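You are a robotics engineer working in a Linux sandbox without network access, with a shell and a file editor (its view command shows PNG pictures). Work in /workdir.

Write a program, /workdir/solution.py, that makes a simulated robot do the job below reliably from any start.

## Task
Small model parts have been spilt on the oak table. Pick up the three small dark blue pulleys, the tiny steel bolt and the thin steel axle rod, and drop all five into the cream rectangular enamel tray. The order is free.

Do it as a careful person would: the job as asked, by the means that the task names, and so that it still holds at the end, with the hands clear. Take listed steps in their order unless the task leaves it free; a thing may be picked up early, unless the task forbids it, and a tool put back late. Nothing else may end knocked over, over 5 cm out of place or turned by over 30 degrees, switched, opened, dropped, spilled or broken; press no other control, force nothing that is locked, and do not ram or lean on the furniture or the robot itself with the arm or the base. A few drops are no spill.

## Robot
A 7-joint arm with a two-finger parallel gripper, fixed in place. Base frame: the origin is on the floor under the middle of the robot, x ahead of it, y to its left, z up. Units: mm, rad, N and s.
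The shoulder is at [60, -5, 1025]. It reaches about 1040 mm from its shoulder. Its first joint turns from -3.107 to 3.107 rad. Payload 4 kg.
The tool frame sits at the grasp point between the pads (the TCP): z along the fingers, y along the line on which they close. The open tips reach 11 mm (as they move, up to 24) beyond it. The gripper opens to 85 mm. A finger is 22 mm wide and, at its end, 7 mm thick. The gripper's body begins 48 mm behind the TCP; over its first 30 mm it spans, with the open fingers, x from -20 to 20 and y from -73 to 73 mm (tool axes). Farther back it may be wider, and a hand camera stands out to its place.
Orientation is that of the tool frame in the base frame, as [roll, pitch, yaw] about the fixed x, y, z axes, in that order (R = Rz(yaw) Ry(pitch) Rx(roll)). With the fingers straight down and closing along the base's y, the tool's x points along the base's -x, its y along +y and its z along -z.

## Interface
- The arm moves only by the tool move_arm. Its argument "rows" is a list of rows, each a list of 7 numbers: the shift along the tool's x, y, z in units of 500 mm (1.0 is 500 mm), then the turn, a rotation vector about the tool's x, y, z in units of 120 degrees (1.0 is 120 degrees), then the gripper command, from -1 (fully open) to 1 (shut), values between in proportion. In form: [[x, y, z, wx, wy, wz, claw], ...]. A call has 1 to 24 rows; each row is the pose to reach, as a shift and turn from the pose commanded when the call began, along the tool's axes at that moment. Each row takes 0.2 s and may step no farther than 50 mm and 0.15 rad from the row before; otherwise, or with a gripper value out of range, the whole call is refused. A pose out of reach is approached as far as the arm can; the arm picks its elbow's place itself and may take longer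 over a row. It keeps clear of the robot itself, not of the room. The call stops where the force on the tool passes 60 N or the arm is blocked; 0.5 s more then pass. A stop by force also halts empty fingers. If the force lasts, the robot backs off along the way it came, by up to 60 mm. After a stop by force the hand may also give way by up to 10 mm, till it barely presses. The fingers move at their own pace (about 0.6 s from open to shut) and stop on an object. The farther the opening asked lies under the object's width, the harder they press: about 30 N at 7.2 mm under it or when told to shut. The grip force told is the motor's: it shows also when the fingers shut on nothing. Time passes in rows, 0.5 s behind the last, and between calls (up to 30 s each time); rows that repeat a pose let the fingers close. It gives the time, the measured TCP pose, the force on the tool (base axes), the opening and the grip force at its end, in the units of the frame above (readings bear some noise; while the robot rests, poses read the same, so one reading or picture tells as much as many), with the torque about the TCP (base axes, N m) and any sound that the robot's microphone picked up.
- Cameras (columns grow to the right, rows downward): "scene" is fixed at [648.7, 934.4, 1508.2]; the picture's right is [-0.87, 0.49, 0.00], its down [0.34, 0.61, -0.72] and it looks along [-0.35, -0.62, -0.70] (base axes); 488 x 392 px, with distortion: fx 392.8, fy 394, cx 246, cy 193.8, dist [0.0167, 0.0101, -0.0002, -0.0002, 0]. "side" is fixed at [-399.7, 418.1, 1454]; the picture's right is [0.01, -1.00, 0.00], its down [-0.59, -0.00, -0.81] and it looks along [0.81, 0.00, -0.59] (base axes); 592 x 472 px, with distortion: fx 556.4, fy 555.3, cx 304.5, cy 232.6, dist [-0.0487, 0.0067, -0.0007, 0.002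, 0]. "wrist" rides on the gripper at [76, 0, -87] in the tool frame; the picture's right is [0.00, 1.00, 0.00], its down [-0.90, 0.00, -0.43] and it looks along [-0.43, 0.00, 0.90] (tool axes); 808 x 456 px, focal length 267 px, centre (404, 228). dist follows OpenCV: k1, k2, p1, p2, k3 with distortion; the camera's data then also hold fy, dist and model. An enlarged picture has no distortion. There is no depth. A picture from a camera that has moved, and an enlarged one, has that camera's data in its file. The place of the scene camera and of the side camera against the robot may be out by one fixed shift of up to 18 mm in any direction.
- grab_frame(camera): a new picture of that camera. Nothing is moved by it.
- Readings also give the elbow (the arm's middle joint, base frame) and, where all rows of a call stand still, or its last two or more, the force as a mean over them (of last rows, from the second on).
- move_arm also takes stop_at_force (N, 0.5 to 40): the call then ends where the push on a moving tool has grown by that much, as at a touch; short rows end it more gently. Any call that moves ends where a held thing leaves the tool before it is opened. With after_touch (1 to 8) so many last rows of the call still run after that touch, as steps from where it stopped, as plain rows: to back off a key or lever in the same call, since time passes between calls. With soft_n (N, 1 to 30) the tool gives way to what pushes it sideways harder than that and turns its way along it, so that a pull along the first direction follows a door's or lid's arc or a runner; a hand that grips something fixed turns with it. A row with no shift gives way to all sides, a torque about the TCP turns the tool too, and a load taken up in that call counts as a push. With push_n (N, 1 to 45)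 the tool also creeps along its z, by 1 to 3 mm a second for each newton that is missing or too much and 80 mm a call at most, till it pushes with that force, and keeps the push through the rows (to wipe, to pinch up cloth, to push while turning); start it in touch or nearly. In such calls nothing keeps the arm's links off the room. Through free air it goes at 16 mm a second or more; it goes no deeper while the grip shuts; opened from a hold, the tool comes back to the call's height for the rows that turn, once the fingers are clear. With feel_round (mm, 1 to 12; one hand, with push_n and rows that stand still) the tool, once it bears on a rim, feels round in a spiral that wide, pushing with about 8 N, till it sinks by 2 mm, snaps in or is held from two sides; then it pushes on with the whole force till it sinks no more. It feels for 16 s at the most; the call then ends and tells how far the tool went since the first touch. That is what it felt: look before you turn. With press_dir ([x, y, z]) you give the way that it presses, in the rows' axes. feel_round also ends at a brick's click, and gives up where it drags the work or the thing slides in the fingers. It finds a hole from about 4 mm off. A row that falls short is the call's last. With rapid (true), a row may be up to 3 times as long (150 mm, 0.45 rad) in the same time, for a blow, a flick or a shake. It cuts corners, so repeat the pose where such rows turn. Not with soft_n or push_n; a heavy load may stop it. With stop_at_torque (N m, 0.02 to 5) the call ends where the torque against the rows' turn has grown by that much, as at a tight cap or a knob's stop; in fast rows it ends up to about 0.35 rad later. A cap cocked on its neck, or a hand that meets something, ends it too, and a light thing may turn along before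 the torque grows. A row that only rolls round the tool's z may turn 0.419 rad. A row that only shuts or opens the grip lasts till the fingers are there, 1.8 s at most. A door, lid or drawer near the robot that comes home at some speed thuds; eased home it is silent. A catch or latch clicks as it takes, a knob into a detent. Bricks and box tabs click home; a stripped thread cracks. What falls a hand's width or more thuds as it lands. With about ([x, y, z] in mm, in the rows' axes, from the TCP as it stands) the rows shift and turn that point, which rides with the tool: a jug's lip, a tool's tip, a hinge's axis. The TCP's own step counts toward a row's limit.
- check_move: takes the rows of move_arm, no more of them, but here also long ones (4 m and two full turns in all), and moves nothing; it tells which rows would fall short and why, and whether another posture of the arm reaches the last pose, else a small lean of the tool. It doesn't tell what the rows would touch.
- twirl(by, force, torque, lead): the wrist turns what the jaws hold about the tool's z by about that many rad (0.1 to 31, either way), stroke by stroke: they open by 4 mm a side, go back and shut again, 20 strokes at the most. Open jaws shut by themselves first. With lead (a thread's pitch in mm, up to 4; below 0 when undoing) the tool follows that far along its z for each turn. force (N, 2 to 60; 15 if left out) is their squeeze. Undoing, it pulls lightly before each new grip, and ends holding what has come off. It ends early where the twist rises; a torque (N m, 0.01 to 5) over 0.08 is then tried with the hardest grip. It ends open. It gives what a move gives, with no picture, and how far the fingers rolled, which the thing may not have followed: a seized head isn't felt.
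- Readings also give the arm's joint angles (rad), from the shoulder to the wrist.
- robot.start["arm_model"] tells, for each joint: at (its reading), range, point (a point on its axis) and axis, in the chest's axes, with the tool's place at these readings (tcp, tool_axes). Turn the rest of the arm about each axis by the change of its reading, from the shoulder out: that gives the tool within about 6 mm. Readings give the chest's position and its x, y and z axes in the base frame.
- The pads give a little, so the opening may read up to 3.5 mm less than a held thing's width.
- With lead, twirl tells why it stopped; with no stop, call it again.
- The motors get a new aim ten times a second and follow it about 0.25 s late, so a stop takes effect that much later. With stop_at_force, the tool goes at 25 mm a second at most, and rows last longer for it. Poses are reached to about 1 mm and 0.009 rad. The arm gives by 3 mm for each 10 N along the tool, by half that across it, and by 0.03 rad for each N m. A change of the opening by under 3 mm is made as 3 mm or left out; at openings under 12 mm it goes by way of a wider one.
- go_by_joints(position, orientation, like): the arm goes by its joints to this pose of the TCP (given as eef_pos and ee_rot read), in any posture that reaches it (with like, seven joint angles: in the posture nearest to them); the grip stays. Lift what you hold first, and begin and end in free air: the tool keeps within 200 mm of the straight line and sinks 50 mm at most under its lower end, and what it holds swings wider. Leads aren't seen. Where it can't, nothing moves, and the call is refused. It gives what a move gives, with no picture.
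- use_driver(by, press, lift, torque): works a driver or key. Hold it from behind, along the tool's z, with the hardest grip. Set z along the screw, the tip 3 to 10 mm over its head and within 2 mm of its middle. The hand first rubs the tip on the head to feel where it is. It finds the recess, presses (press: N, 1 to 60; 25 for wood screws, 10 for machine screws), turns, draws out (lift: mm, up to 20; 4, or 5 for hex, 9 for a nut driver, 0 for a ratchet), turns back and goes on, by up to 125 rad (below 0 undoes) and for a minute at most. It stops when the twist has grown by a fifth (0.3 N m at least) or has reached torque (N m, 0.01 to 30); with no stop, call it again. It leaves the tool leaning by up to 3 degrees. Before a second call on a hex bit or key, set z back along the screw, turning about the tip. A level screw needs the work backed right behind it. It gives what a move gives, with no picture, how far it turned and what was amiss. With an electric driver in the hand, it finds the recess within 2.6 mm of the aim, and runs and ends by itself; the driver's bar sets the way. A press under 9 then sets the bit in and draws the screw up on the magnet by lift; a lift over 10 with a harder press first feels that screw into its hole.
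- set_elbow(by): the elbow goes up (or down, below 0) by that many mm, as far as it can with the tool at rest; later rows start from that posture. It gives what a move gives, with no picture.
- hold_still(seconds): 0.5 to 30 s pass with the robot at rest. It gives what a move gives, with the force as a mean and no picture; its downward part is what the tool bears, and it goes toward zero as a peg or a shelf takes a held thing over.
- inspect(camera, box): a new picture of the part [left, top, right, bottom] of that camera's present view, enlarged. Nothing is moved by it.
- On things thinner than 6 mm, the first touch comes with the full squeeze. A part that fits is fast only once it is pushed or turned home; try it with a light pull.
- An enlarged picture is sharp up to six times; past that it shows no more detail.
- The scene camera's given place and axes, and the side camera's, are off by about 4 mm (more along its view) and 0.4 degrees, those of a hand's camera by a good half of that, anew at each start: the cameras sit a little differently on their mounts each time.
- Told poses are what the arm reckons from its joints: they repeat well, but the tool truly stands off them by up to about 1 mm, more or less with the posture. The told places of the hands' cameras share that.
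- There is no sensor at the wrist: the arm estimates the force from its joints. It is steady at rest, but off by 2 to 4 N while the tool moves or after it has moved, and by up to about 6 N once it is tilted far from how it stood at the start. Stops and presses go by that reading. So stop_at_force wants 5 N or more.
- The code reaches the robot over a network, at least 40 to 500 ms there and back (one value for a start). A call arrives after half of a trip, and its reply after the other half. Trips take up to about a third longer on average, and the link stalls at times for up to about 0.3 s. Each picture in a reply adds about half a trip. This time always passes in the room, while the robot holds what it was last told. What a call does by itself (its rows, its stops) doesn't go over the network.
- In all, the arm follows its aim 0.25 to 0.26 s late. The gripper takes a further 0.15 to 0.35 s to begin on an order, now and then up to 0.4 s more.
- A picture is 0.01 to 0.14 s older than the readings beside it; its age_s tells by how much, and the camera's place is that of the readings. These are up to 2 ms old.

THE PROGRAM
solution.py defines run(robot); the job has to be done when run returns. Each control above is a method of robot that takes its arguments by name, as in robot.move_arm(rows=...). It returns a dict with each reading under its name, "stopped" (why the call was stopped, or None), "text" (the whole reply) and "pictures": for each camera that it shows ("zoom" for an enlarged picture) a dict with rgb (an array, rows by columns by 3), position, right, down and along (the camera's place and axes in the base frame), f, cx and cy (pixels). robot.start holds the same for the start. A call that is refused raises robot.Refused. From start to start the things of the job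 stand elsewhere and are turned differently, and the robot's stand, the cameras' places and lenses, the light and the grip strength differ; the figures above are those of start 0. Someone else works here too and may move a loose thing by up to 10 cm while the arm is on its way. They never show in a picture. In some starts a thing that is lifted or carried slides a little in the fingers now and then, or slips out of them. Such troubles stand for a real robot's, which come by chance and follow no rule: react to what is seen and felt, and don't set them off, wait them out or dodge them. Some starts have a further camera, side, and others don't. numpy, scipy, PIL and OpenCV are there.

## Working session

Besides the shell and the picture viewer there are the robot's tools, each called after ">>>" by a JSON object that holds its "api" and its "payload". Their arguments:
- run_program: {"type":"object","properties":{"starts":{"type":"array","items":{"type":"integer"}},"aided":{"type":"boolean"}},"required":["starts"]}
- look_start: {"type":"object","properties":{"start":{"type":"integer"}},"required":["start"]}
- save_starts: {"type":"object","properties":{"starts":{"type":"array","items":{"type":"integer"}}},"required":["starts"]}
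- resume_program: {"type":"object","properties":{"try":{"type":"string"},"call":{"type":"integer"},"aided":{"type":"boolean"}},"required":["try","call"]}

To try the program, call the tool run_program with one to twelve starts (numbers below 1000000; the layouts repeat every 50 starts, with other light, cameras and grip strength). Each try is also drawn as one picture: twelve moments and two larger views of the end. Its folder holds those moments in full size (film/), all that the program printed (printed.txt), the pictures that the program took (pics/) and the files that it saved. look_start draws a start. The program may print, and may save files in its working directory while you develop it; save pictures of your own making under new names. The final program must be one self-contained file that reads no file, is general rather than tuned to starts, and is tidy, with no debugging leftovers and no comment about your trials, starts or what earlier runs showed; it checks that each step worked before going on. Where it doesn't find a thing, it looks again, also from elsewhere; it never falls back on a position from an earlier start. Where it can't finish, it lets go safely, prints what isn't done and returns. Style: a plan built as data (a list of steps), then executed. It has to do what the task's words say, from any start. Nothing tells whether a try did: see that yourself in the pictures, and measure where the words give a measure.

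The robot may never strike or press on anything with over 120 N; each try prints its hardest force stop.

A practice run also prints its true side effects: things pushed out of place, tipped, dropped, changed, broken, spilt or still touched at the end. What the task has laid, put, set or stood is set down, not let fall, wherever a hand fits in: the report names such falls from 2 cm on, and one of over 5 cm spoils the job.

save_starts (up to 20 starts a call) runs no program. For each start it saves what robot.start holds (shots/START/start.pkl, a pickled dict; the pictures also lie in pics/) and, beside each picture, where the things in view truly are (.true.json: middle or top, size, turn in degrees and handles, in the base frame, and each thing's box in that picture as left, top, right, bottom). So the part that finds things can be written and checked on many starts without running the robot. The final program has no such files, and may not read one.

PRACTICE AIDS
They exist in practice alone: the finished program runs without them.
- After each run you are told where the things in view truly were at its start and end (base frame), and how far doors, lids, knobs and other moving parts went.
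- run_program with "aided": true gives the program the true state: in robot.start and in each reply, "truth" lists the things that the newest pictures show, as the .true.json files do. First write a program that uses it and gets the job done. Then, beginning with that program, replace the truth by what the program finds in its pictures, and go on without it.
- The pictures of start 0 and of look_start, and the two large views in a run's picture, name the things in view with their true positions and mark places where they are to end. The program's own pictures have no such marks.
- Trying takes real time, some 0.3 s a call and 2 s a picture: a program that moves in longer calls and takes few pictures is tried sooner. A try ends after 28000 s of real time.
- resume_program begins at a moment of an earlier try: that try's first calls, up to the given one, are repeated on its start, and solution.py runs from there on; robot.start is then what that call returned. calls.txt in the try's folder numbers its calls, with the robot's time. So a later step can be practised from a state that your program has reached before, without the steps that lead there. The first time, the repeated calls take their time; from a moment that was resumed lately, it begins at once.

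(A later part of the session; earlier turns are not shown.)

```bash
cd /workdir; ls; wc -l dev/main.py; sed -n 1,330p dev/main.py
```

```text
__pycache__
dev
ls_starts.py
mont.py
pics
runs
shots
solution.py
start0
v
936 dev/main.py
"""Gather three pulleys, a bolt and an axle from the oak table into the enamel tray.

All things are found with the wrist camera, whose pictures are redrawn as maps of the table top.
Each part is looked at closely, gripped with the fingertips at the table, carried low and let go
just over the tray's floor. It counts as done only once it is seen lying in the tray.
Lengths are in mm, angles in rad and forces in N.
"""
from collections import namedtuple

import cv2
import numpy as np
from scipy import ndimage
from scipy.spatial.transform import Rotation

# The hand. Places are given from the middle of the fingertips, in the tool's axes.
TIP = 24.0
FULL_GAP = 85.0
PAD = 11.0
FINGER = 14.0
CAMERA = np.array([76.0, 0.0, -87.0 - TIP])
GAZE = np.array([-0.12, 0.0, 0.993])
FRAME = (808, 456)
FINGERS_BEGIN = 0.07
MOST_TURN = np.radians(120)

# Looking: the camera's distance, half the side of the map and the enlarged parts of the picture.
Lens = namedtuple("Lens", "distance half boxes")
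CLOSE = Lens(235, 165, [[230, 34, 578, 230]])
MIDDLE = Lens(330, 200, CLOSE.boxes)
WIDE = Lens(450, 260, [[279, 0, 529, 141], [279, 105, 529, 246]])
SCALE = 2.0
FAINT, LIKELY, SURE, STRONG = 0.4, 0.45, 0.55, 0.7
SAME = 15.0
REACH = 930.0
# Places for wide looks: along the table from the shoulder, and inward from the table's edge.
FIRST_SWEEP = [(along, 165) for along in (-480, -160, 160, 480)]
MORE_SWEEPS = [(along, 120) for along in (600, 320, 0, -320)] + [(along, 300) for along in (-400, -130, 130, 400)]

# The tray, and the heights of the fingertips over the table.
TRAY = np.array([150.0, 100.0])
RIM = 25.0
WALL = 9.0
RELEASE = 8.0
CARRY = 44.0
CLEAR = 120.0
NEAR = 80.0
LAG = 60.0
MOST_SLIDE = 42.0
LEAST_DEPTH = 40.0

# The parts: their size, the opening before the grip, the rise of the fingertips from the table, the
# widths of a proper hold, the shifts and the lean that a grip may have, and their places in the tray.
Part = namedtuple("Part", "length width opening rise held shifts lean places")
ROW = [(x, y) for y in (-12, 12) for x in (-46, -16, 14, 44)]
PARTS = {
    "pulley": Part(24, 24, 42, 2.5, (6, 27), (0, -6, 6), np.radians(40), ROW),
    "bolt": Part(10, 10, 24, 0.5, (2, 13), (0, -5, 5), np.radians(40), ROW),
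    "axle": Part(90, 4, 17, -1, (2, 7), (0, -8, 8, -16, 16, -24, 24), np.radians(24), [(0, 22), (0, -22)]),
}

Grip = namedtuple("Grip", "point heading lean shift")
Look = namedtuple("Look", "point heading view compared inside loose")


class Setback(Exception):
    """A check has failed; the step can be tried again."""


class Missing(Exception):
    """A thing was not found from any viewpoint."""


def unit(angle):
    return np.array([np.cos(angle), np.sin(angle)])


def basis(angle):
    return np.array([unit(angle), unit(angle + np.pi / 2)])


def lattice(xs, ys):
    return np.stack(np.meshgrid(xs, ys), axis=-1)


def distance(a, b):
    return float(np.linalg.norm(np.subtract(a[:2], b[:2])))


def nearest_turn(angle, reference, period=2 * np.pi):
    return reference + (angle - reference + period / 2) % period - period / 2


class Table(namedtuple("Table", "height angle edge")):
    """The top's height, the direction in which it runs away from the robot, and where it begins."""

    @property
    def axes(self):
        return basis(self.angle - np.pi / 2)

    def depth(self, points):
        return points @ unit(self.angle) - self.edge


class Thing(namedtuple("Thing", "kind point angle score")):
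    """A sighting of a part or of the tray."""

    def at(self, offsets):
        return self.point + np.asarray(offsets) @ basis(self.angle)

    def spine(self):
        part = PARTS[self.kind]
        return self.at(np.outer([-0.5, 0, 0.5], [part.length - part.width, 0]))

    def outside(self, points):
        """How far points lie outside the thing's outline; below zero within it."""
        local = np.abs((points - self.point) @ basis(self.angle).T)
        if self.kind == "tray":
            return (local - TRAY / 2).max(axis=-1)
        part = PARTS[self.kind]
        return np.hypot(np.maximum(local[..., 0] - (part.length - part.width) / 2, 0), local[..., 1]) - part.width / 2


def distinct(things, apart):
    kept = []
    for thing in sorted(things, key=lambda thing: -thing.score):
        if all(thing.kind != other.kind or distance(thing.point, other.point) > apart for other in kept):
            kept.append(thing)
    return kept


# ---------------------------------------------------------------- moving

class Arm:
    """Moves the fingertips. A pose is [x, y, z, heading of the camera's side, tilt along x, tilt along y]."""

    def __init__(self, robot):
        self.robot, self.state, self.gap = robot, robot.start, FULL_GAP
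        model = robot.start["arm_model"]
        joints = np.array(model["point"])
        self.shoulder = np.array(robot.start["chest position"]) + [*joints[0, :2], joints[1, 2]]
        self.stretch = np.linalg.norm(joints[3] - joints[1]) + np.linalg.norm(joints[5] - joints[3]) - 6
        self.hand = np.linalg.norm(model["tcp"] - joints[5]) + TIP
        self.pose = self.measured(self.bearing(self.state["eef_pos"]) + self.state["joint angles"][6])

    @staticmethod
    def axes(pose):
        turn = Rotation.from_rotvec([pose[5], -pose[4], 0]) * Rotation.from_euler("z", pose[3])
        return turn.as_matrix() @ np.diag([1.0, -1.0, -1.0])

    @property
    def holding(self):
        return self.gap == 0 and self.state["finger_gap"] > 1.5

    def measured(self, heading):
        """The pose as read, with its heading counted nearest to the given one."""
        axes = Rotation.from_euler("xyz", self.state["ee_rot"]).as_matrix()
        fingers = axes[:, 2]
        tilt = fingers[:2] / np.sinc(np.arccos(min(1.0, -fingers[2])) / np.pi)
        side = Rotation.from_rotvec([-tilt[1], tilt[0], 0]).apply(axes[:, 0])
        heading = nearest_turn(np.arctan2(side[1], side[0]), heading)
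        return np.array([*(self.state["eef_pos"] + TIP * fingers), heading, *tilt])

    def bearing(self, point):
        return np.arctan2(point[1] - self.shoulder[1], point[0] - self.shoulder[0])

    def facing(self, angle, point):
        """Of the two headings along a line, the one that points away from the robot."""
        return nearest_turn(angle, self.bearing(point), np.pi)

    def least_tilt(self, tip, tilt, direction):
        """The tilt, grown along a direction till the arm is long enough to reach the tip."""
        tilts = tilt + np.outer(np.radians(np.arange(0, 50, 0.1)), direction)
        lean = np.linalg.norm(tilts, axis=1)
        fingers = np.column_stack([tilts * np.sinc(lean / np.pi)[:, None], -np.cos(lean)])
        span = np.linalg.norm(tip - self.hand * fingers - self.shoulder, axis=1)
        return tilts[np.argmax(span <= max(self.stretch, span.min()))]

    def reachable(self, pose):
        return np.array([*pose[:4], *self.least_tilt(pose[:3], pose[4:], unit(self.bearing(pose)))])

    def path(self, goal, step):
        count = max(1, int(np.ceil(np.linalg.norm(goal[:3] - self.pose[:3]) / step)))
        while True:
            poses = [self.pose] + [self.reachable(pose) for pose in np.linspace(self.pose, goal, count + 1)[1:]]
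            turns = Rotation.from_matrix([self.axes(pose) for pose in poses])
            if (turns[:-1].inv() * turns[1:]).magnitude().max() < 0.14:
                return poses[1:]
            count += 1

    def row(self, pose):
        start, axes = self.axes(self.pose), self.axes(pose)
        shift = pose[:3] - self.pose[:3] - TIP * (axes[:, 2] - start[:, 2])
        turn = Rotation.from_matrix(start.T @ axes).as_rotvec()
        return np.array([*(start.T @ shift / 500), *(turn / np.radians(120)), 1 - 2 * self.gap / FULL_GAP]).tolist()

    def move(self, point=None, height=None, heading=None, tilt=None, gap=None, step=45.0, settle=1, **guard):
        """Go straight to a pose, of which the parts not given stay. Tells whether the hand got there."""
        goal = self.pose.copy()
        for place, value in ((slice(0, 2), point), (2, height), (3, heading), (slice(4, 6), tilt)):
            if value is not None:
                goal[place] = value
        if gap is not None:
            self.gap = gap
        poses = self.path(goal, step)
        poses += poses[-1:] * settle
        for first in range(0, len(poses), 24):
            batch = poses[first:first + 24]
            self.state = self.robot.move_arm(rows=[self.row(pose) for pose in batch], **guard)
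            reached = self.measured((self.pose[3] + batch[-1][3]) / 2)
            if self.state["stopped"] or np.linalg.norm(reached[:3] - batch[-1][:3]) > 8:
                self.pose = reached
                return False
            self.pose = batch[-1] + 0.4 * (reached - batch[-1])
        return True

    def sink(self, height, step=2.0, force=6.0):
        """Go down gently, to the height at most. Tells whether a touch ended it."""
        self.move(height=height, step=step, settle=0, stop_at_force=force)
        return bool(self.state["stopped"])

    def unwind(self, point, height, tilt):
        """Go to a pose in the plain posture, with the elbow up and every joint far from its limits."""
        bearing = self.bearing(point)
        axes = self.axes([*point, height, bearing, *tilt])
        try:
            self.state = self.robot.go_by_joints(position=([*point, height] - TIP * axes[:, 2]).tolist(),
                                                 orientation=Rotation.from_matrix(axes).as_euler("xyz").tolist(),
                                                 like=[float(bearing), 0.2, 0, 1.5, 0, 1.1, 0])
            self.pose = self.measured(bearing)
        except self.robot.Refused:
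            self.move(point, height, bearing, tilt)

    def aim(self, target, away, heading):
        """Bring the camera to look down on a target, from a given distance."""
        pose = np.array([*target, heading, 0, 0])
        for _ in range(6):
            pose[:3] = target - self.axes(pose) @ (CAMERA + away * GAZE)
            pose = (pose + self.reachable(np.array([*pose[:4], 0, 0]))) / 2
        self.move(pose[:2], pose[2], heading, pose[4:], settle=2)


# ---------------------------------------------------------------- finding the table

def homography(picture, origin, across, along):
    """The mapping from a level plane, given by an origin and two axes, into the picture."""
    lens = np.array([[picture["f"], 0, picture["cx"] - 0.5], [0, picture["f"], picture["cy"] - 0.5], [0, 0, 1]])
    axes = np.array([picture["right"], picture["down"], picture["along"]])
    return lens @ axes @ np.column_stack([[*across, 0], [*along, 0], origin - picture["position"]])


def resample(layer, warp, size):
    return cv2.warpPerspective(layer, warp, size, flags=cv2.INTER_LINEAR | cv2.WARP_INVERSE_MAP)


def oak_mask(picture):
    rgb = cv2.GaussianBlur(picture["rgb"].astype(np.float32), (0, 0), 2)
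    yellow = rgb[..., 1] - rgb[..., 2]
    mask = (yellow >= 0.62 * np.percentile(yellow, 93)).astype(np.uint8)
    return cv2.morphologyEx(mask, cv2.MORPH_OPEN, np.ones((5, 5))) > 0


def on_plane(picture, mask, height):
    rows, cols = np.nonzero(mask)
    offsets = np.column_stack([cols + 0.5 - picture["cx"], rows + 0.5 - picture["cy"]]) / picture["f"]
    rays = picture["along"] + offsets @ np.array([picture["right"], picture["down"]])
    return picture["position"][:2] + rays[:, :2] * (picture["position"][2] - height) / np.maximum(-rays[:, 2:], 0.1)


def grain(picture):
    grey = np.log(picture["rgb"].astype(np.float32).mean(axis=2) + 10)
    return cv2.GaussianBlur(grey, (0, 0), 1) - cv2.GaussianBlur(grey, (0, 0), 5)


def measure_table(first, second):
    """The table as two pictures show it: its height by parallax, its direction by the planks' seams."""
    oak = oak_mask(first)
    top = cv2.morphologyEx(oak.astype(np.uint8), cv2.MORPH_CLOSE, np.ones((9, 9)))
    top[FRAME[1] // 2:] = 0
    top = cv2.erode(top, np.ones((9, 9))) > 0
    if top.sum() < 3000:
        return None
    near, far = grain(first), grain(second)

    def agreement(height):
        plane = np.array([0, 0, height]), [1, 0], [0, 1]
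        warp = homography(second, *plane) @ np.linalg.inv(homography(first, *plane))
        return np.nan_to_num(np.corrcoef(near[top], resample(far, warp, FRAME)[top])[0, 1])

    height = max(first["position"][2] - np.arange(300, 700, 3), key=agreement)
    height = max(height + np.arange(-3, 3, 0.5), key=agreement)
    if agreement(height) < 0.6:
        return None
    seams = on_plane(first, top & (near <= np.percentile(near[top], 3)), height)

    def sharpness(angle):
        depth = seams @ unit(angle)
        return (np.bincount(((depth - depth.min()) / 3).astype(int)) ** 2).sum()

    surface = on_plane(first, oak, height)
    x, y = np.median(surface, axis=0)
    angle = nearest_turn(max(np.radians(np.arange(0, 180, 0.1)), key=sharpness), np.arctan2(y, x), np.pi)
    counts, bounds = np.histogram(surface @ unit(angle), np.arange(0, 1200, 4))
    return Table(height, angle, bounds[np.argmax(counts > 0.35 * np.percentile(counts, 90))])


# ---------------------------------------------------------------- finding things on the table

def ring(inner, outer):
    span = np.arange(-int(outer * SCALE), int(outer * SCALE) + 1) / SCALE
    radius = np.hypot(span, span[:, None])
    kernel = ((radius >= inner) & (radius <= outer)).astype(np.float32)
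    return kernel / kernel.sum()


def opened(layer, width, height):
    return cv2.morphologyEx(layer, cv2.MORPH_OPEN, np.ones((int(height * SCALE) | 1, int(width * SCALE) | 1)))


def closed(layer, width, height):
    return -opened(-layer, width, height)


def grown(layer, radius):
    return cv2.dilate(layer, (ring(0, radius) > 0).astype(np.uint8))


def marked(contrast):
    """A contrast as a mark from 0 to 1, which noise doesn't reach."""
    return np.clip(4 * contrast - 0.4, 0, 1)
```

```bash
cd /workdir; sed -n 330,640p dev/main.py
```

```text
def stripes(layer):
    """What runs along the rows for longer than any part."""
    return opened(cv2.dilate(layer, np.ones((3, 1))), 130, 0)


def thin(layer):
    """What stands out from a layer in things too narrow for a small disc."""
    return np.minimum(cv2.morphologyEx(layer, cv2.MORPH_TOPHAT, (ring(0, 3.5) > 0).astype(np.uint8)), 1)


def specks(layer):
    """What stands out from a layer in things too short for a stroke in any direction."""
    half, ground = int(7.5 * SCALE), -np.inf
    for angle in np.radians(np.arange(0, 180, 15)):
        end = np.round(half * unit(angle)).astype(int)
        stroke = cv2.line(np.zeros((2 * half + 1,) * 2, np.uint8), (half - end).tolist(), (half + end).tolist(), 1)
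        ground = np.maximum(ground, cv2.morphologyEx(layer, cv2.MORPH_OPEN, stroke & stroke[::-1, ::-1]))
    return np.clip(layer - ground, 0, 1)


def inset(mask):
    """How far each pixel lies within a mask, in pixels."""
    return cv2.distanceTransform(np.pad(mask.astype(np.uint8), 1), cv2.DIST_L2, 3)[1:-1, 1:-1]


def typical(values, percent, least):
    return max(least, float(np.percentile(values, percent))) if values.size else least


def peaks(score, least, apart):
    while score.max() > least:
        row, col = np.unravel_index(score.argmax(), score.shape)
        yield np.array([col, row], float), float(score[row, col])
        cv2.circle(score, (int(col), int(row)), int(apart), 0, -1)


class View:
    """Pictures from one place, redrawn as a map of the table top whose rows run along the planks."""

    def __init__(self, pictures, table, middle, half):
        self.pictures, self.table, self.eye = pictures, table, pictures[0]["position"]
        self.axes = table.axes * [[1], [-1]] / SCALE
        size = int(2 * SCALE * half)
        self.origin = middle - size / 2 * self.axes.sum(axis=0)
        self.pixels = lattice(np.arange(size), np.arange(size))
        self.rgb, seen = self.stitch(pictures, size)
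        self.room = inset(seen) / SCALE
        self.top = (self.room > 1) & (table.depth(self.point(self.pixels)) > 5)

        # Oak keeps its ratio of red to blue in shadow, and its surplus of red over blue in glare.
        red, green, blue = cv2.split(cv2.GaussianBlur(self.rgb, (0, 0), 0.7))
        warmth, surplus = np.log((red + 12) / (blue + 12)), red - blue
        bare = np.maximum(warmth / typical(warmth[self.top], 80, 0.2), surplus / typical(surplus[self.top], 80, 10))
        oak = self.top & (bare > 0.8)
        hue = (green - blue) / np.maximum(surplus, 20)
        brass = (hue - typical(hue[oak], 50, 0.1) - 0.1) / 0.06
        self.foreign = np.where(self.top, np.clip(np.maximum((0.8 - bare) / 0.4, brass), 0, 1), 1).astype(np.float32)
        self.warmth, self.blue = warmth, np.clip((-warmth - 0.1) / 0.15, 0, 1)
        self.light = green / typical(green[oak], 50, 10)
        self.dark = -np.log(red + 8)
        groove, crest = (thin(np.where(self.blue > 0.3, -9, sign * self.dark)) for sign in (1, -1))
        self.darker, self.lighter = marked(groove), marked(crest)

        # The planks' seams are long dark lines. A thing that lies on one breaks it, unlike glare or shadow,
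        # both in its ratio to the oak and in its difference from it.
        dark_rows = cv2.dilate(opened(self.darker, 50, 0), np.ones((3, int(160 * SCALE) | 1)))
        self.seams = np.minimum(dark_rows, 3 * stripes(self.foreign))
        gaps = [closed(line, 100, 0) - line for line in (groove, thin(-1.5 * red / typical(red[oak], 50, 10)))]
        self.breaks = self.seams * opened(marked(np.minimum(*gaps)), 0, 1)
        self.clutter = self.unseamed(self.foreign)

    def stitch(self, pictures, size):
        total, weight = np.zeros((size, size, 3), np.float32), np.zeros((size, size), np.float32)
        for picture in pictures:
            warp = homography(picture, np.array([*self.origin, self.table.height]), *self.axes)
            free = (np.indices(FRAME[::-1])[0] - picture["cy"]) / picture["f"] < FINGERS_BEGIN
            rgb = resample(picture["rgb"].astype(np.float32), warp, (size, size))
            margin = resample(np.maximum(inset(free) - 1, 0), warp, (size, size))
            shared = (margin > 0) & (weight > 0)
            if shared.any():
                rgb *= (total[shared] / weight[shared, None]).mean(axis=0) / (rgb[shared].mean(axis=0) + 1e-6)
            total += rgb * margin[..., None]
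            weight += margin
        return total / np.maximum(weight, 1e-6)[..., None], weight > 0

    def unseamed(self, layer):
        return np.max([layer - stripes(layer), opened(layer, 0, 7), self.breaks], axis=0) * self.top

    def parallax(self, height):
        return 1 - height / (self.eye[2] - self.table.height)

    def point(self, pixels, height=0.0):
        return self.eye[:2] + (self.origin + pixels @ self.axes - self.eye[:2]) * self.parallax(height)

    def sample(self, layer, points, height=0.0):
        shown = self.eye[:2] + (points - self.eye[:2]) / self.parallax(height)
        pixels = (shown - self.origin) @ self.axes.T * SCALE ** 2
        return ndimage.map_coordinates(layer, [pixels[..., 1], pixels[..., 0]], order=1)

    def turned(self, layer, shrink, step):
        """The layer, shrunk and turned step by step, with the direction of its rows and the way back."""
        small = cv2.resize(layer, None, fx=1 / shrink, fy=1 / shrink, interpolation=cv2.INTER_AREA)
        for degrees in np.arange(0, 180, step):
            turn = cv2.getRotationMatrix2D(((len(small) - 1) / 2,) * 2, float(degrees), 1)
            x, y = unit(np.radians(degrees)) @ self.axes
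            back = cv2.invertAffineTransform(turn) * shrink + [0, 0, (shrink - 1) / 2]
            yield cv2.warpAffine(small, turn, small.shape[:2]), np.arctan2(y, x), back

    def trays(self):
        """Pale rectangles of the tray's size with oak around them; the score grows with the outline that fits."""
        pale = self.clutter * (self.light > 0.3)
        layers = np.dstack([pale, self.top - self.clutter, self.clutter]).astype(np.float32)
        sizes = [tuple(int(side) | 1 for side in TRAY / self.parallax(RIM) / 2 + grow) for grow in (-12, 0, 12)]
        found = []
        for turned, angle, back in self.turned(layers, 2 * SCALE, 2.0):
            core, body, apron = (cv2.boxFilter(turned, -1, size, normalize=False, borderType=cv2.BORDER_CONSTANT)
                                 for size in sizes)
            inner, outer = body - core, apron - body
            fit = inner[..., 0] + outer[..., 1] - 2 * (body[..., 1] + outer[..., 2])
            _, score, _, place = cv2.minMaxLoc(fit / (0.75 * (np.prod(sizes[2]) - np.prod(sizes[0]))))
            if score > 0.25:
                found.append(Thing("tray", self.point(back @ [*place, 1], RIM), angle, score))
        return distinct(found, TRAY[1])

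    def change(self, before, tray):
        """How far each pixel differs from an earlier view from the same place; None if the tray has moved since."""
        earlier, seen = self.stitch(before.pictures, len(self.rgb))
        now, then = (np.log(cv2.GaussianBlur(rgb, (0, 0), 0.7) + 12) for rgb in (self.rgb, earlier))
        shared = self.top & (inset(seen) > 4)
        then += np.median((now - then)[shared], axis=0)
        change = np.maximum(now - cv2.dilate(then, None), cv2.erode(then, None) - now).max(axis=2).clip(0) * shared
        rim = shared & (np.abs(tray.outside(self.point(self.pixels, RIM))) < 1)
        return change if np.mean(grown(change, 3)[rim] > 0.2) < 0.3 else None

    def rim(self, tray):
        """How far each pixel lies outside the tray's picture."""
        if tray is None:
            return np.full(self.top.shape, np.inf)
        return np.minimum(*(tray.outside(self.point(self.pixels, height)) for height in (0, RIM)))

    def parts(self, tray):
        """All parts in view. Steel shows by not being oak or, where it mirrors oak or enamel, by its brightness."""
        rim = self.rim(tray)
        axles = [axle for axle in self.axles(self.lines(rim), rim > 0) if not self.on_wall(tray, axle, 7)]
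        found = self.pulleys(rim < 0) + distinct(axles, 2 * SAME)
        return found + [bolt for bolt in self.bolts(self.spots(rim, self.free(found))) if not self.on_wall(tray, bolt, 0)]

    def new_parts(self, tray, change):
        """The pulleys, and the steel that has come since an earlier view, which shows even against the tray's wall."""
        rim, shaded = self.rim(tray), np.maximum(self.darker, self.lighter)
        floor = tray.outside(self.point(self.pixels)) < -WALL
        present = grown(np.maximum(self.foreign, shaded), 1)
        steel = np.where(floor, closed(shaded, 1, 1), self.foreign * (rim > 2)) * marked(4 * grown(change, 1))
        lines = np.maximum(steel, marked(thin(closed(change, 1, 1))) * present) * (1 - self.blue)
        found = self.pulleys(rim < 0) + distinct(self.axles(lines, rim > 2), 2 * SAME)
        return found + list(self.bolts(marked(specks(closed(change, 2, 2) * self.free(found))) * present))

    def free(self, parts):
        """The top, where none of these parts lies."""
        covered = [part.outside(self.point(self.pixels, 4)) < 3 for part in parts if part.score > LIKELY]
        return self.top & ~np.any(covered, axis=0)

    def lines(self, rim):
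        """A map in which an axle shows, given how far each pixel lies outside the tray."""
        outer = self.unseamed(np.maximum(self.foreign, self.darker * (rim < 70)))
        inner = closed(np.maximum(self.darker, self.lighter * (rim < -WALL)), 1, 1)
        return np.where(rim > 2, outer, inner) * (1 - self.blue) * self.top

    def spots(self, rim, free):
        """A map in which a bolt shows, where no larger part lies."""
        dark = specks(np.where(free, closed(self.dark, 2, 2) / 0.6, -20)) * (self.foreign - self.clutter < 0.5)
        plain = (rim > 10) & (self.seams < 0.5)
        marks = np.maximum(np.where(plain, self.clutter, specks(self.clutter * free)), dark) * free
        return np.maximum(marks, closed(marks, 0, 8) * self.seams)

    def on_wall(self, tray, part, margin):
        """Whether a sighting lies on and along the tray's wall, and so may be only the wall's shading."""
        if tray is None:
            return False
        outside = tray.outside(part.spine())
        raised = tray.outside(self.eye[:2] + (part.point - self.eye[:2]) * self.parallax(RIM))
        inner, outer = sorted([raised, outside[1]])
        return outer > -WALL - 1 and inner < margin and np.abs(np.diff(outside)).min() < 5

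    def pulleys(self, within):
        """Blue discs. Within the tray it is enough that they are bluer than the enamel, as they are even in glare."""
        enamel = typical(self.warmth[within & self.top], 50, 0)
        blue = np.where(within, np.clip((enamel - self.warmth - 0.1) / 0.15, 0, 1), self.blue)
        score = (cv2.filter2D(blue, -1, ring(0, 12)) - cv2.filter2D(blue, -1, ring(13, 17))) * (self.room > 12)
        return [Thing("pulley", self.point(pixel, 5), 0.0, value) for pixel, value in peaks(score, LIKELY, 18 * SCALE)]

    def bolts(self, marks):
        """Small spots with nothing close around them."""
        around = cv2.GaussianBlur(marks * (1 - self.seams), (0, 0), 1.5 * SCALE)
        around = cv2.dilate(around, (ring(9, 10) > 0).astype(np.uint8))
        score = (cv2.filter2D(marks, -1, ring(0, 3.5)) - around) * (self.room > 10)
        for pixel, value in peaks(score, 0.35, 10 * SCALE):
            points = self.point(pixel, 3) + lattice(*[np.arange(-6, 6.1, 0.5)] * 2).reshape(-1, 2)
            weights = self.sample(marks, points, 3) ** 2
            yield Thing("bolt", weights @ points / weights.sum(), 0.0, value)

    def axles(self, marks, strict):
        """Thin lines that show in the middle and near both ends, and no farther.

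        A shadow may run beside them; another thing may not, in the strict parts of the map.
        """
        flanks = np.maximum(0.3 * marks, np.minimum(marks, self.clutter) * strict) * (1 - self.seams)
        for turned, angle, back in self.turned(np.dstack([marks, flanks]), SCALE, 2.5):
            piece, flank = cv2.split(cv2.blur(turned, (25, 3)))
            ridge = piece - np.maximum(np.roll(flank, 5, 0), np.roll(flank, -5, 0))
            line = np.minimum(ridge, np.minimum(np.roll(ridge, 28, 1), np.roll(ridge, -28, 1)))
            beyond = np.maximum(np.roll(ridge, 62, 1), np.roll(ridge, -62, 1))
            for pixel, value in peaks(line - np.maximum(beyond, 0), 0.3, SAME):
                axle = self.straightened(Thing("axle", self.point(back @ [*pixel, 1], 2), angle, value), marks)
                if self.sample(self.room, axle.spine()).min() > 7:
                    yield axle

    def straightened(self, axle, marks):
        half = PARTS["axle"].length / 2
        xs, ys = np.arange(-60, 60.1, 0.5), np.arange(-4, 4.1, 0.5)
        strip = self.sample(marks, axle.at(lattice(xs, ys)), 2)
        ridge = strip[4:-4].mean(axis=0) - np.minimum(strip[0], strip[-1])
        shift = xs[np.convolve(ridge - 0.4 * np.median(ridge), np.abs(xs) < half, "same").argmax()]
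        body = np.abs(xs - shift) < half - 3
        middles = ys @ strip / (strip.sum(axis=0) + 1e-6)
        slope, offset = np.polyfit(xs[body] - shift, middles[body], 1, w=np.maximum(ridge[body], 1e-3))
        return axle._replace(point=axle.at([shift, offset]), angle=axle.angle + slope)

    def free_space(self, part):
        """A map of the distance to the nearest thing other than this part."""
        others = (opened(self.clutter, 2, 2) > 0.6) & (part.outside(self.point(self.pixels, 3)) > 3)
        return inset(~others) / SCALE


# ---------------------------------------------------------------- the job

class Job:
    """What is known of the table, and the actions that the plan is made of."""

    def __init__(self, robot):
        self.robot, self.arm = robot, Arm(robot)
        self.table, self.felt = None, False
        self.tray, self.post, self.slid = None, None, np.zeros(2)
        self.stowed, self.at_rim, self.tipped = [], [], []
        self.swept, self.leads = False, []
        self.needed = {"tray": LIKELY, "axle": LIKELY, "bolt": SURE, "pulley": SURE}
        self.tried, self.lifted, self.slip = [], set(), None
        self.turns = iter(np.radians([0, 40, -40, 90, -90]))

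    def count(self, kind):
        return sum(part.kind == kind for part in self.stowed)

    # Looking

    def find_table(self):
        """Measure the table from two places, facing first where the start's picture shows oak."""
        arm, picture = self.arm, self.robot.start["pictures"]["wrist"]
        oak = on_plane(picture, oak_mask(picture), picture["position"][2] - 400)
        way = unit(arm.bearing(np.median(oak, axis=0) if len(oak) else arm.pose) + next(self.turns, 0))
        height, tilt, pictures = arm.shoulder[2] + 50, np.radians(20) * way, []
        arm.unwind(arm.shoulder[:2] + 470 * way, height, tilt)
        for radius in (470, 550):
            arm.move(arm.shoulder[:2] + radius * way, height, tilt=tilt, settle=2)
            pictures.append(self.robot.grab_frame(camera="wrist")["pictures"]["wrist"])
        self.table = measure_table(*pictures)

    def station(self, along, inward):
        axes = self.table.axes
        return np.array([self.arm.shoulder[:2] @ axes[0] + along, self.table.edge + inward]) @ axes

    def look(self, point, heading, lens, before=None):
        """Look at a place, and note the loose things there as leads."""
        if self.arm.pose[2] < self.table.height + CARRY + 20:
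            self.arm.move(height=self.table.height + CLEAR, settle=0)
        self.arm.aim([*point, self.table.height], lens.distance, heading)
        pictures = [self.robot.inspect(camera="wrist", box=box)["pictures"]["zoom"] for box in lens.boxes]
        view = View(pictures, self.table, point, lens.half)
        change = None if before is None else view.change(before, self.tray)
        trays = view.trays() if change is None else []
        tray = trays[0] if trays and trays[0].score > LIKELY else self.tray
        things = trays + view.parts(tray) if change is None else view.new_parts(tray, change)
        things = [thing for thing in things if distance(thing.point, self.arm.shoulder) < REACH]
        inside = [thing for thing in things if self.lies_in(tray, thing)]
        loose = [thing for thing in things if not self.lies_in(tray, thing)]
        self.leads = distinct(loose + self.leads, SAME)
        return Look(point, heading, view, change is not None, inside, loose)

    def lies_in(self, tray, thing):
        """A part that reaches the rim with one end counts only once the fingers have passed over it in vain."""
        if tray is None or thing.kind == "tray":
            return False
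        return tray.outside(thing.point) < -3 and tray.outside(thing.spine()).max() < (3 if self.was_tipped(thing) else -3)

    def was_tipped(self, part):
        return any(old.kind == part.kind and distance(old.point, part.point) < 4 for old in self.tipped)

    def sweep(self):
        for place in FIRST_SWEEP:
            self.look(self.station(*place), self.table.angle, WIDE)
        self.swept = True

    def failures(self, thing):
        return [grip for grip in self.tried if distance(grip.point, thing.point) < 2 * SAME]

    def follow(self, kind):
        """Confirm a lead by a close look; where a strong one is gone, look wider around its place."""
        lost = []
        for _ in range(10):
            leads = [lead for lead in self.leads if lead.kind == kind and len(self.failures(lead)) < 5]
```

```bash
cd /workdir; sed -n 640,940p dev/main.py; cat dev/log.py; cat dev/lg.sh
```

```text
            leads = [lead for lead in self.leads if lead.kind == kind and len(self.failures(lead)) < 5]
            lead = max(leads, key=lambda lead: lead.score - 0.2 * len(self.failures(lead)), default=None)
            if lead is not None and (lead.score > SURE or not lost):
                angle = {"axle": lead.angle, "tray": lead.angle + np.pi / 2}.get(kind, self.arm.bearing(lead.point))
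                look = self.look(lead.point, self.arm.facing(angle, lead.point), MIDDLE if kind == "tray" else CLOSE)
                self.leads = [other for other in self.leads
                              if other.kind != kind or distance(other.point, lead.point) > SAME]
                least = FAINT if lead.score > STRONG else self.needed[kind]
                for thing in look.loose:
                    if thing.kind == kind and thing.score > least and distance(thing.point, lead.point) <= SAME:
                        return thing, look
                if lead.score > SURE:
                    lost = [lead.point]
            elif lost:
                self.look(lost.pop(), self.table.angle, WIDE)
            else:
                break
        return None

    def locate(self, kind):
        """Follow the leads and, failing that, search the table. After a vain search fainter sightings will do."""
        found = self.follow(kind)
        for place in FIRST_SWEEP + MORE_SWEEPS:
            if found is None:
                self.look(self.station(*place), self.table.angle, WIDE)
                found = self.follow(kind)
        if found is None:
            self.needed[kind] = FAINT
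            raise Missing(f"no {kind} was found")
        return found

    def check_tray(self):
        """Note what lies in the tray and at its rim, by a look like the first one. A moved tray is found anew."""
        look = self.post and self.look(self.post.point, self.post.heading, MIDDLE, self.post.view)
        if look is None or not look.compared:
            tray, look = self.locate("tray")
            self.tray = tray._replace(angle=nearest_turn(tray.angle, (self.tray or tray).angle, np.pi))
            self.post = look
        loose = [part for part in look.loose if part.kind in self.lifted and part.score > (FAINT if look.compared else SURE)]
        self.at_rim = [(part, look) for part in loose if self.tray.outside(part.spine()).min() < WALL]
        inside = [part for part in look.inside if part.kind in self.lifted and part.score > SURE]
        inside += [old for old in self.stowed if old.kind != "pulley" and all(old.kind != new.kind for new in inside)]
        if len(inside) > len(self.stowed):
            self.post = look
        self.stowed = inside

    def over_tray(self):
        """Whether the tray, as seen past the fingers from just above it, still stands where it stood."""
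        picture = self.robot.grab_frame(camera="wrist")["pictures"]["wrist"]
        return any(distance(tray.point, self.tray.point) < 8 and abs(np.sin(tray.angle - self.tray.angle)) < 0.1
                   for tray in View([picture], self.table, self.tray.point, CLOSE.half).trays())

    # Choosing

    def grips(self, part, tray):
        """The grips that the arm can reach with both fingertips level and clear of the tray."""
        spec, bearing = PARTS[part.kind], self.arm.bearing(part.point)
        outline = lattice(np.linspace(-1, 1, 3) * (PAD + 4), np.linspace(-1, 1, 7) * (spec.opening / 2 + FINGER + 2))
        headings = nearest_turn(tray.angle + np.radians(np.arange(0, 360, 15)), bearing)
        if part.kind == "axle":
            headings = self.arm.facing(part.angle, part.point) + np.array([0, -np.pi, np.pi])
        for heading in headings[np.abs(headings - bearing) <= MOST_TURN]:
            for shift in spec.shifts:
                tip = np.array([*(part.point + shift * unit(heading)), self.table.height + 20])
                tilt = self.arm.least_tilt(tip, 0, unit(self.arm.facing(heading, tip)))
                lean, roll = basis(heading) @ self.arm.least_tilt(tip, tilt, unit(bearing))
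                shift += 0 if part.kind == "axle" else 15 * lean
                point = part.point + shift * unit(heading)
                clear = tray.outside(point + outline @ basis(heading)).min() > 0
                if clear and abs(lean) <= spec.lean and abs(roll) < 0.02:
                    yield Grip(point, heading, lean, shift)

    def choose_grip(self, part, view):
        """The grip with the most room for fingers and hand, the least lean, and unlike those that failed."""
        space, spec = view.free_space(part), PARTS[part.kind]
        fingers = lattice([-PAD, 0, PAD], np.outer([-1, 1], spec.opening / 2 + np.linspace(0, FINGER, 4)).ravel())
        hand = lattice(np.arange(-20, 101, 10), np.arange(-60, 61, 10))

        def cost(grip):
            tips, body = (grip.point + shape @ basis(grip.heading) for shape in (fingers, hand))
            room = min(view.sample(space, tips).min(), self.table.depth(tips).min(), self.tray.outside(tips).min())
            covered = np.mean(view.sample(view.clutter, body) * (self.tray.outside(body) > WALL))
            alike = sum(np.exp(-(distance(grip.point, old.point) / 8) ** 2 - (2 * np.sin(grip.heading - old.heading)) ** 2)
                        for old in self.failures(part))
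            awkward = 20 * abs(grip.lean) + 0.1 * abs(grip.shift) + abs(grip.heading - self.arm.bearing(part.point))
            return 2 * max(0, 8 - room) + 15 * covered + 4 * alike + awkward

        return min(self.grips(part, self.tray), key=cost, default=None)

    def choose_place(self, kind):
        """The first place in the tray where the part and the opening fingers have the most room."""
        spec = PARTS[kind]
        shape = np.vstack([lattice(np.linspace(-0.5, 0.5, 13) * spec.length, [0])[0],
                           lattice([-PAD, 0, PAD], np.linspace(-1, 1, 9) * (spec.width / 2 + 13)).reshape(-1, 2)])
        return self.tray.at(max(spec.places, key=lambda place: min(
            [1] + [other.outside(self.tray.at(place + shape)).min() for other in self.stowed])))

    # Handling

    def touch_table(self, point, heading, lean, gap):
        """Set the fingertips on the table, and give the height that was felt."""
        arm, height = self.arm, self.table.height
        if not arm.move(point, height + CLEAR, heading, lean * unit(heading), gap) or arm.sink(height + RIM + 10, 5, 9):
            raise Setback("the hand did not get down to the part")
        doubt = 8 if self.felt else 16
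        if not arm.sink(height - doubt):
            raise Setback("the fingers did not meet the table")
        felt = arm.pose[2] - PAD * abs(np.sin(lean))
        if felt > height + doubt:
            raise Setback("the fingers met something above the table")
        return felt

    def rake(self, part):
        """Draw a part that is too far off for a grip towards the robot, with the fingers behind it."""
        heading = self.arm.bearing(part.point)
        if part.kind == "axle":
            heading = self.arm.facing(part.angle + np.pi / 2, part.point)
        goal = part
        while self.table.depth(goal.point) > 45 and all(abs(grip.lean) > 0.2 for grip in self.grips(goal, self.tray)):
            goal = goal._replace(point=goal.point - 5 * unit(heading))
        behind = part.point + (PARTS[part.kind].width / 2 + PAD + 10) * unit(heading)
        tilt = self.arm.least_tilt([*behind, self.table.height + 20], 0, unit(heading))
        self.touch_table(behind, heading, np.linalg.norm(tilt), 30 if part.kind == "axle" else 0)
        self.arm.move(height=self.arm.pose[2] + 1, settle=0)
        self.arm.move(behind + goal.point - part.point - 10 * unit(heading), step=2, stop_at_force=8)
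        self.leads.append(goal)

    def push(self, start, way, length, height):
        """Lower the shut fingers to a height over the table, and push gently with the back of one."""
        arm, level = self.arm, self.table.height
        heading = arm.facing(np.arctan2(way[1], way[0]) + np.pi / 2, start)
        if not arm.move(start, level + CLEAR, heading, [0, 0], 0) or arm.sink(level + height, 4, 9):
            raise Setback("the fingers did not get down for a push")
        arm.move(start + length * way, level + height, step=3, stop_at_force=8)
        arm.move(arm.pose[:2] - 4 * way, settle=0)

    def tip_in(self, part):
        """Push the outer end of a part that rests on the rim inward, till it falls into the tray."""
        end = max(part.spine(), key=self.tray.outside)
        goal = (part.point + self.tray.point) / 2
        way = (goal - end) / distance(goal, end)
        self.tipped.append(part)
        self.push(end - (FINGER + 18) * way, way, distance(part.point, end) + 36, RIM + 2.5)

    def make_room(self, part, most):
        """Slide the tray just far enough away from a part that lies too close to it to be gripped or seen."""
        tray = self.tray
        local = basis(tray.angle) @ (part.point - tray.point)
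        side = np.argmax(np.abs(local) / TRAY)
        way = -np.sign(local[side]) * basis(tray.angle)[side]
        lengths = [length for length in range(8, most + 1, 2) if np.linalg.norm(self.slid + length * way) < MOST_SLIDE
                   and self.table.depth(tray.point + length * way) > LEAST_DEPTH]
        if not lengths:
            raise Missing(f"no room can be made beside the {part.kind}")
        length = next((length for length in lengths
                       if any(self.grips(part, tray._replace(point=tray.point + (length - 3) * way)))), lengths[-1])
        self.push(tray.point - (TRAY[side] / 2 + FINGER + 8) * way, way, length + 12, RIM - 9)
        self.slid += length * way
        self.leads += [tray._replace(point=tray.point + length * way, score=2.0), part]
        self.post = None

    def pick(self, part, grip):
        arm, spec = self.arm, PARTS[part.kind]
        self.tried.append(grip)
        felt = self.touch_table(grip.point, grip.heading, grip.lean, spec.opening)
        arm.move(height=arm.pose[2] + spec.rise, settle=0)
        arm.move(gap=0, settle=3)
        if not spec.held[0] < arm.state["finger_gap"] < spec.held[1]:
            raise Setback(f"the fingers did not close on the {part.kind}")
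        self.lifted.add(part.kind)
        self.table, self.felt = self.table._replace(height=felt), True
        self.convey(grip.point, grip.heading, grip, step=10)

    def convey(self, point, heading, grip, step=30):
        """Carry low and with the grip's own lean, so that the part stays level."""
        arrived = self.arm.move(point, self.table.height + CARRY, heading, grip.lean * unit(heading), step=step)
        if not self.arm.holding:
            raise Setback("the part slipped from the fingers")
        if not arrived:
            raise Setback("the hand was stopped on its way")

    def deliver(self, kind, grip):
        """Take the held part to the tray, on a way well within the table's edge, and let it go there."""
        start, goal = self.arm.pose[:2].copy(), self.tray.point
        heading = self.arm.facing(self.tray.angle, goal)
        if distance(start, goal) > 150:
            for share in (0.25, 0.7):
                point = start + share * (goal - start)
                depth = self.table.depth(point)
                point += (np.clip(depth, 90, 240) - depth) * self.table.axes[1]
                self.convey(point, grip.heading + share * (heading - grip.heading), grip)
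        self.convey(goal, heading, grip)
        if not self.over_tray():
            self.check_tray()
            heading = self.arm.facing(self.tray.angle, self.tray.point)
        self.convey(self.choose_place(kind) + grip.shift * unit(heading), heading, grip)
        self.let_go(RELEASE)

    def let_go(self, height):
        """Lower what is held to a height over the table or till it touches, and open a little."""
        arm = self.arm
        if arm.holding:
            lowest = self.table.height + height + PAD * np.sin(np.linalg.norm(arm.pose[4:]))
            if arm.pose[2] > lowest:
                arm.sink(lowest, step=4)
        if arm.gap == 0:
            arm.move(gap=max(13, arm.state["finger_gap"] + 9), settle=3)

    def fetch(self, part, view):
        """Take a part to the tray or, where it can't be gripped as it lies, change that first."""
        grip, apart = self.choose_grip(part, view), self.tray.outside(part.point)
        on_rim = self.tray.outside(part.spine()).min() < 5 and not self.was_tipped(part)
        if apart < 0 or on_rim and grip is None:
            self.tip_in(part)
        elif grip is not None:
            self.pick(part, grip)
            self.deliver(part.kind, grip)
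        elif apart < NEAR:
            self.make_room(part, 26)
        else:
            self.rake(part)

    def seek(self, kind):
        """A part, and the look that shows it. One that slipped at the tray and isn't seen is hidden by its wall."""
        at_rim, slip, self.at_rim, self.slip = self.at_rim, self.slip, [], None
        found = next((sighting for sighting in at_rim if sighting[0].kind == kind), None) or self.follow(kind)
        if found is None and slip is not None and slip.kind == kind and self.tray.outside(slip.point) < NEAR:
            return slip, None
        return found or self.locate(kind)

    def stow(self, kind):
        """One try to bring a part into the tray. After a setback the part is sought a little behind the hand."""
        part, look = self.seek(kind)
        try:
            if look is None:
                self.make_room(part, 10)
            else:
                self.fetch(part, look.view)
        except Setback as setback:
            print(f"{kind}: {setback}")
            self.let_go(1)
            hand = self.arm.pose
            point = hand[:2] + (part.point - hand[:2]) * LAG / max(LAG, distance(part.point, hand))
            self.leads.append(Thing(kind, point, hand[3], 1.0))
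            self.slip = None if look is None else self.leads[-1]
        if self.tray.outside(self.arm.pose[:2]) < NEAR:
            self.check_tray()

    def withdraw(self):
        if self.table is not None:
            self.let_go(1)
            self.arm.move(height=max(self.arm.pose[2], self.table.height + 2 * CLEAR))


# ---------------------------------------------------------------- the plan

Step = namedtuple("Step", "name action done tries vital")


def stowing(name, kind, number):
    return Step(f"put {name} into the tray", lambda job: job.stow(kind), lambda job: job.count(kind) >= number, 7, False)


PLAN = [
    Step("measure the table", Job.find_table, lambda job: job.table is not None, 5, True),
    Step("look the table over", Job.sweep, lambda job: job.swept, 1, True),
    Step("find the tray", Job.check_tray, lambda job: job.tray is not None, 1, True),
    stowing("the axle", "axle", 1),
    stowing("the bolt", "bolt", 1),
    stowing("the first pulley", "pulley", 1),
    stowing("the second pulley", "pulley", 2),
    stowing("the third pulley", "pulley", 3),
]
ROUNDS = 2


def perform(job, step):
    """Repeat a step's action till its check holds. Tells whether it does."""
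    try:
        for _ in range(step.tries):
            if step.done(job):
                break
            step.action(job)
    except (Missing, job.robot.Refused) as reason:
        print(f"{step.name}: {reason}")
        job.withdraw()
    return step.done(job)


def run(robot):
    job = Job(robot)
    for step in PLAN * ROUNDS:
        if not perform(job, step) and step.vital:
            break
    job.withdraw()
    undone = [step.name for step in PLAN if not step.done(job)]
    print("Not done: " + "; ".join(undone) if undone else "All five parts are seen lying in the tray.")


# ---- dev logging
_run = run
DROP = {}
def run(robot):
    import json
    log = open("log.txt", "w"); n = [0]
    class R:
        start, Refused = robot.start, robot.Refused
        def __getattr__(s, name):
            def call(**k):
                r = getattr(robot, name)(**k); n[0] += 1
                if name in ("move_arm", "go_by_joints"):
                    rows = k.get("rows", [[0] * 7])
                    print(n[0], "t%.1f" % r["time_s"], "rows", len(rows), "claw %.2f" % rows[-1][6], "F" if "stop_at_force" in k else "", np.round(r["eef_pos"], 1),
                          "gap", r["finger_gap"], "f", np.round(r["wrist_force"], 1), r["stopped"] or "", file=log, flush=True)
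                return r
            return call
    for name in ("look", "pick", "rake", "tip_in", "make_room", "deliver", "let_go", "check_tray"):
        def wrap(f, name=name):
            def g(self, *a, **k):
                if name != "look": print("#", name, *[x if not isinstance(x, tuple) else [np.round(y, 2).tolist() if not isinstance(y, str) else y for y in x] for x in a], file=log)
                r = f(self, *a, **k)
                if name == "look": print("# look", n[0], np.round(a[0]), a[2].distance, [(t.kind, *t.point.round().tolist(), round(t.score, 2)) for t in r.inside + r.loose if t.score > 0.34], "cmp" if r.compared else "", file=log)
                return r
            return g
        setattr(Job, name, wrap(getattr(Job, name)))
    _run(R())
#!/bin/bash
grep "^#" /workdir/runs/$1/log.txt | sed -e "s/('pulley[^)]*),* *//g" -e "s/('tray', /(T /g" -e "s/'//g" -e 's/\.0,/,/g' | grep -v -e check_tray -e "let_go 8" | tr -s ' ' | cut -c3-${2:-150}
```

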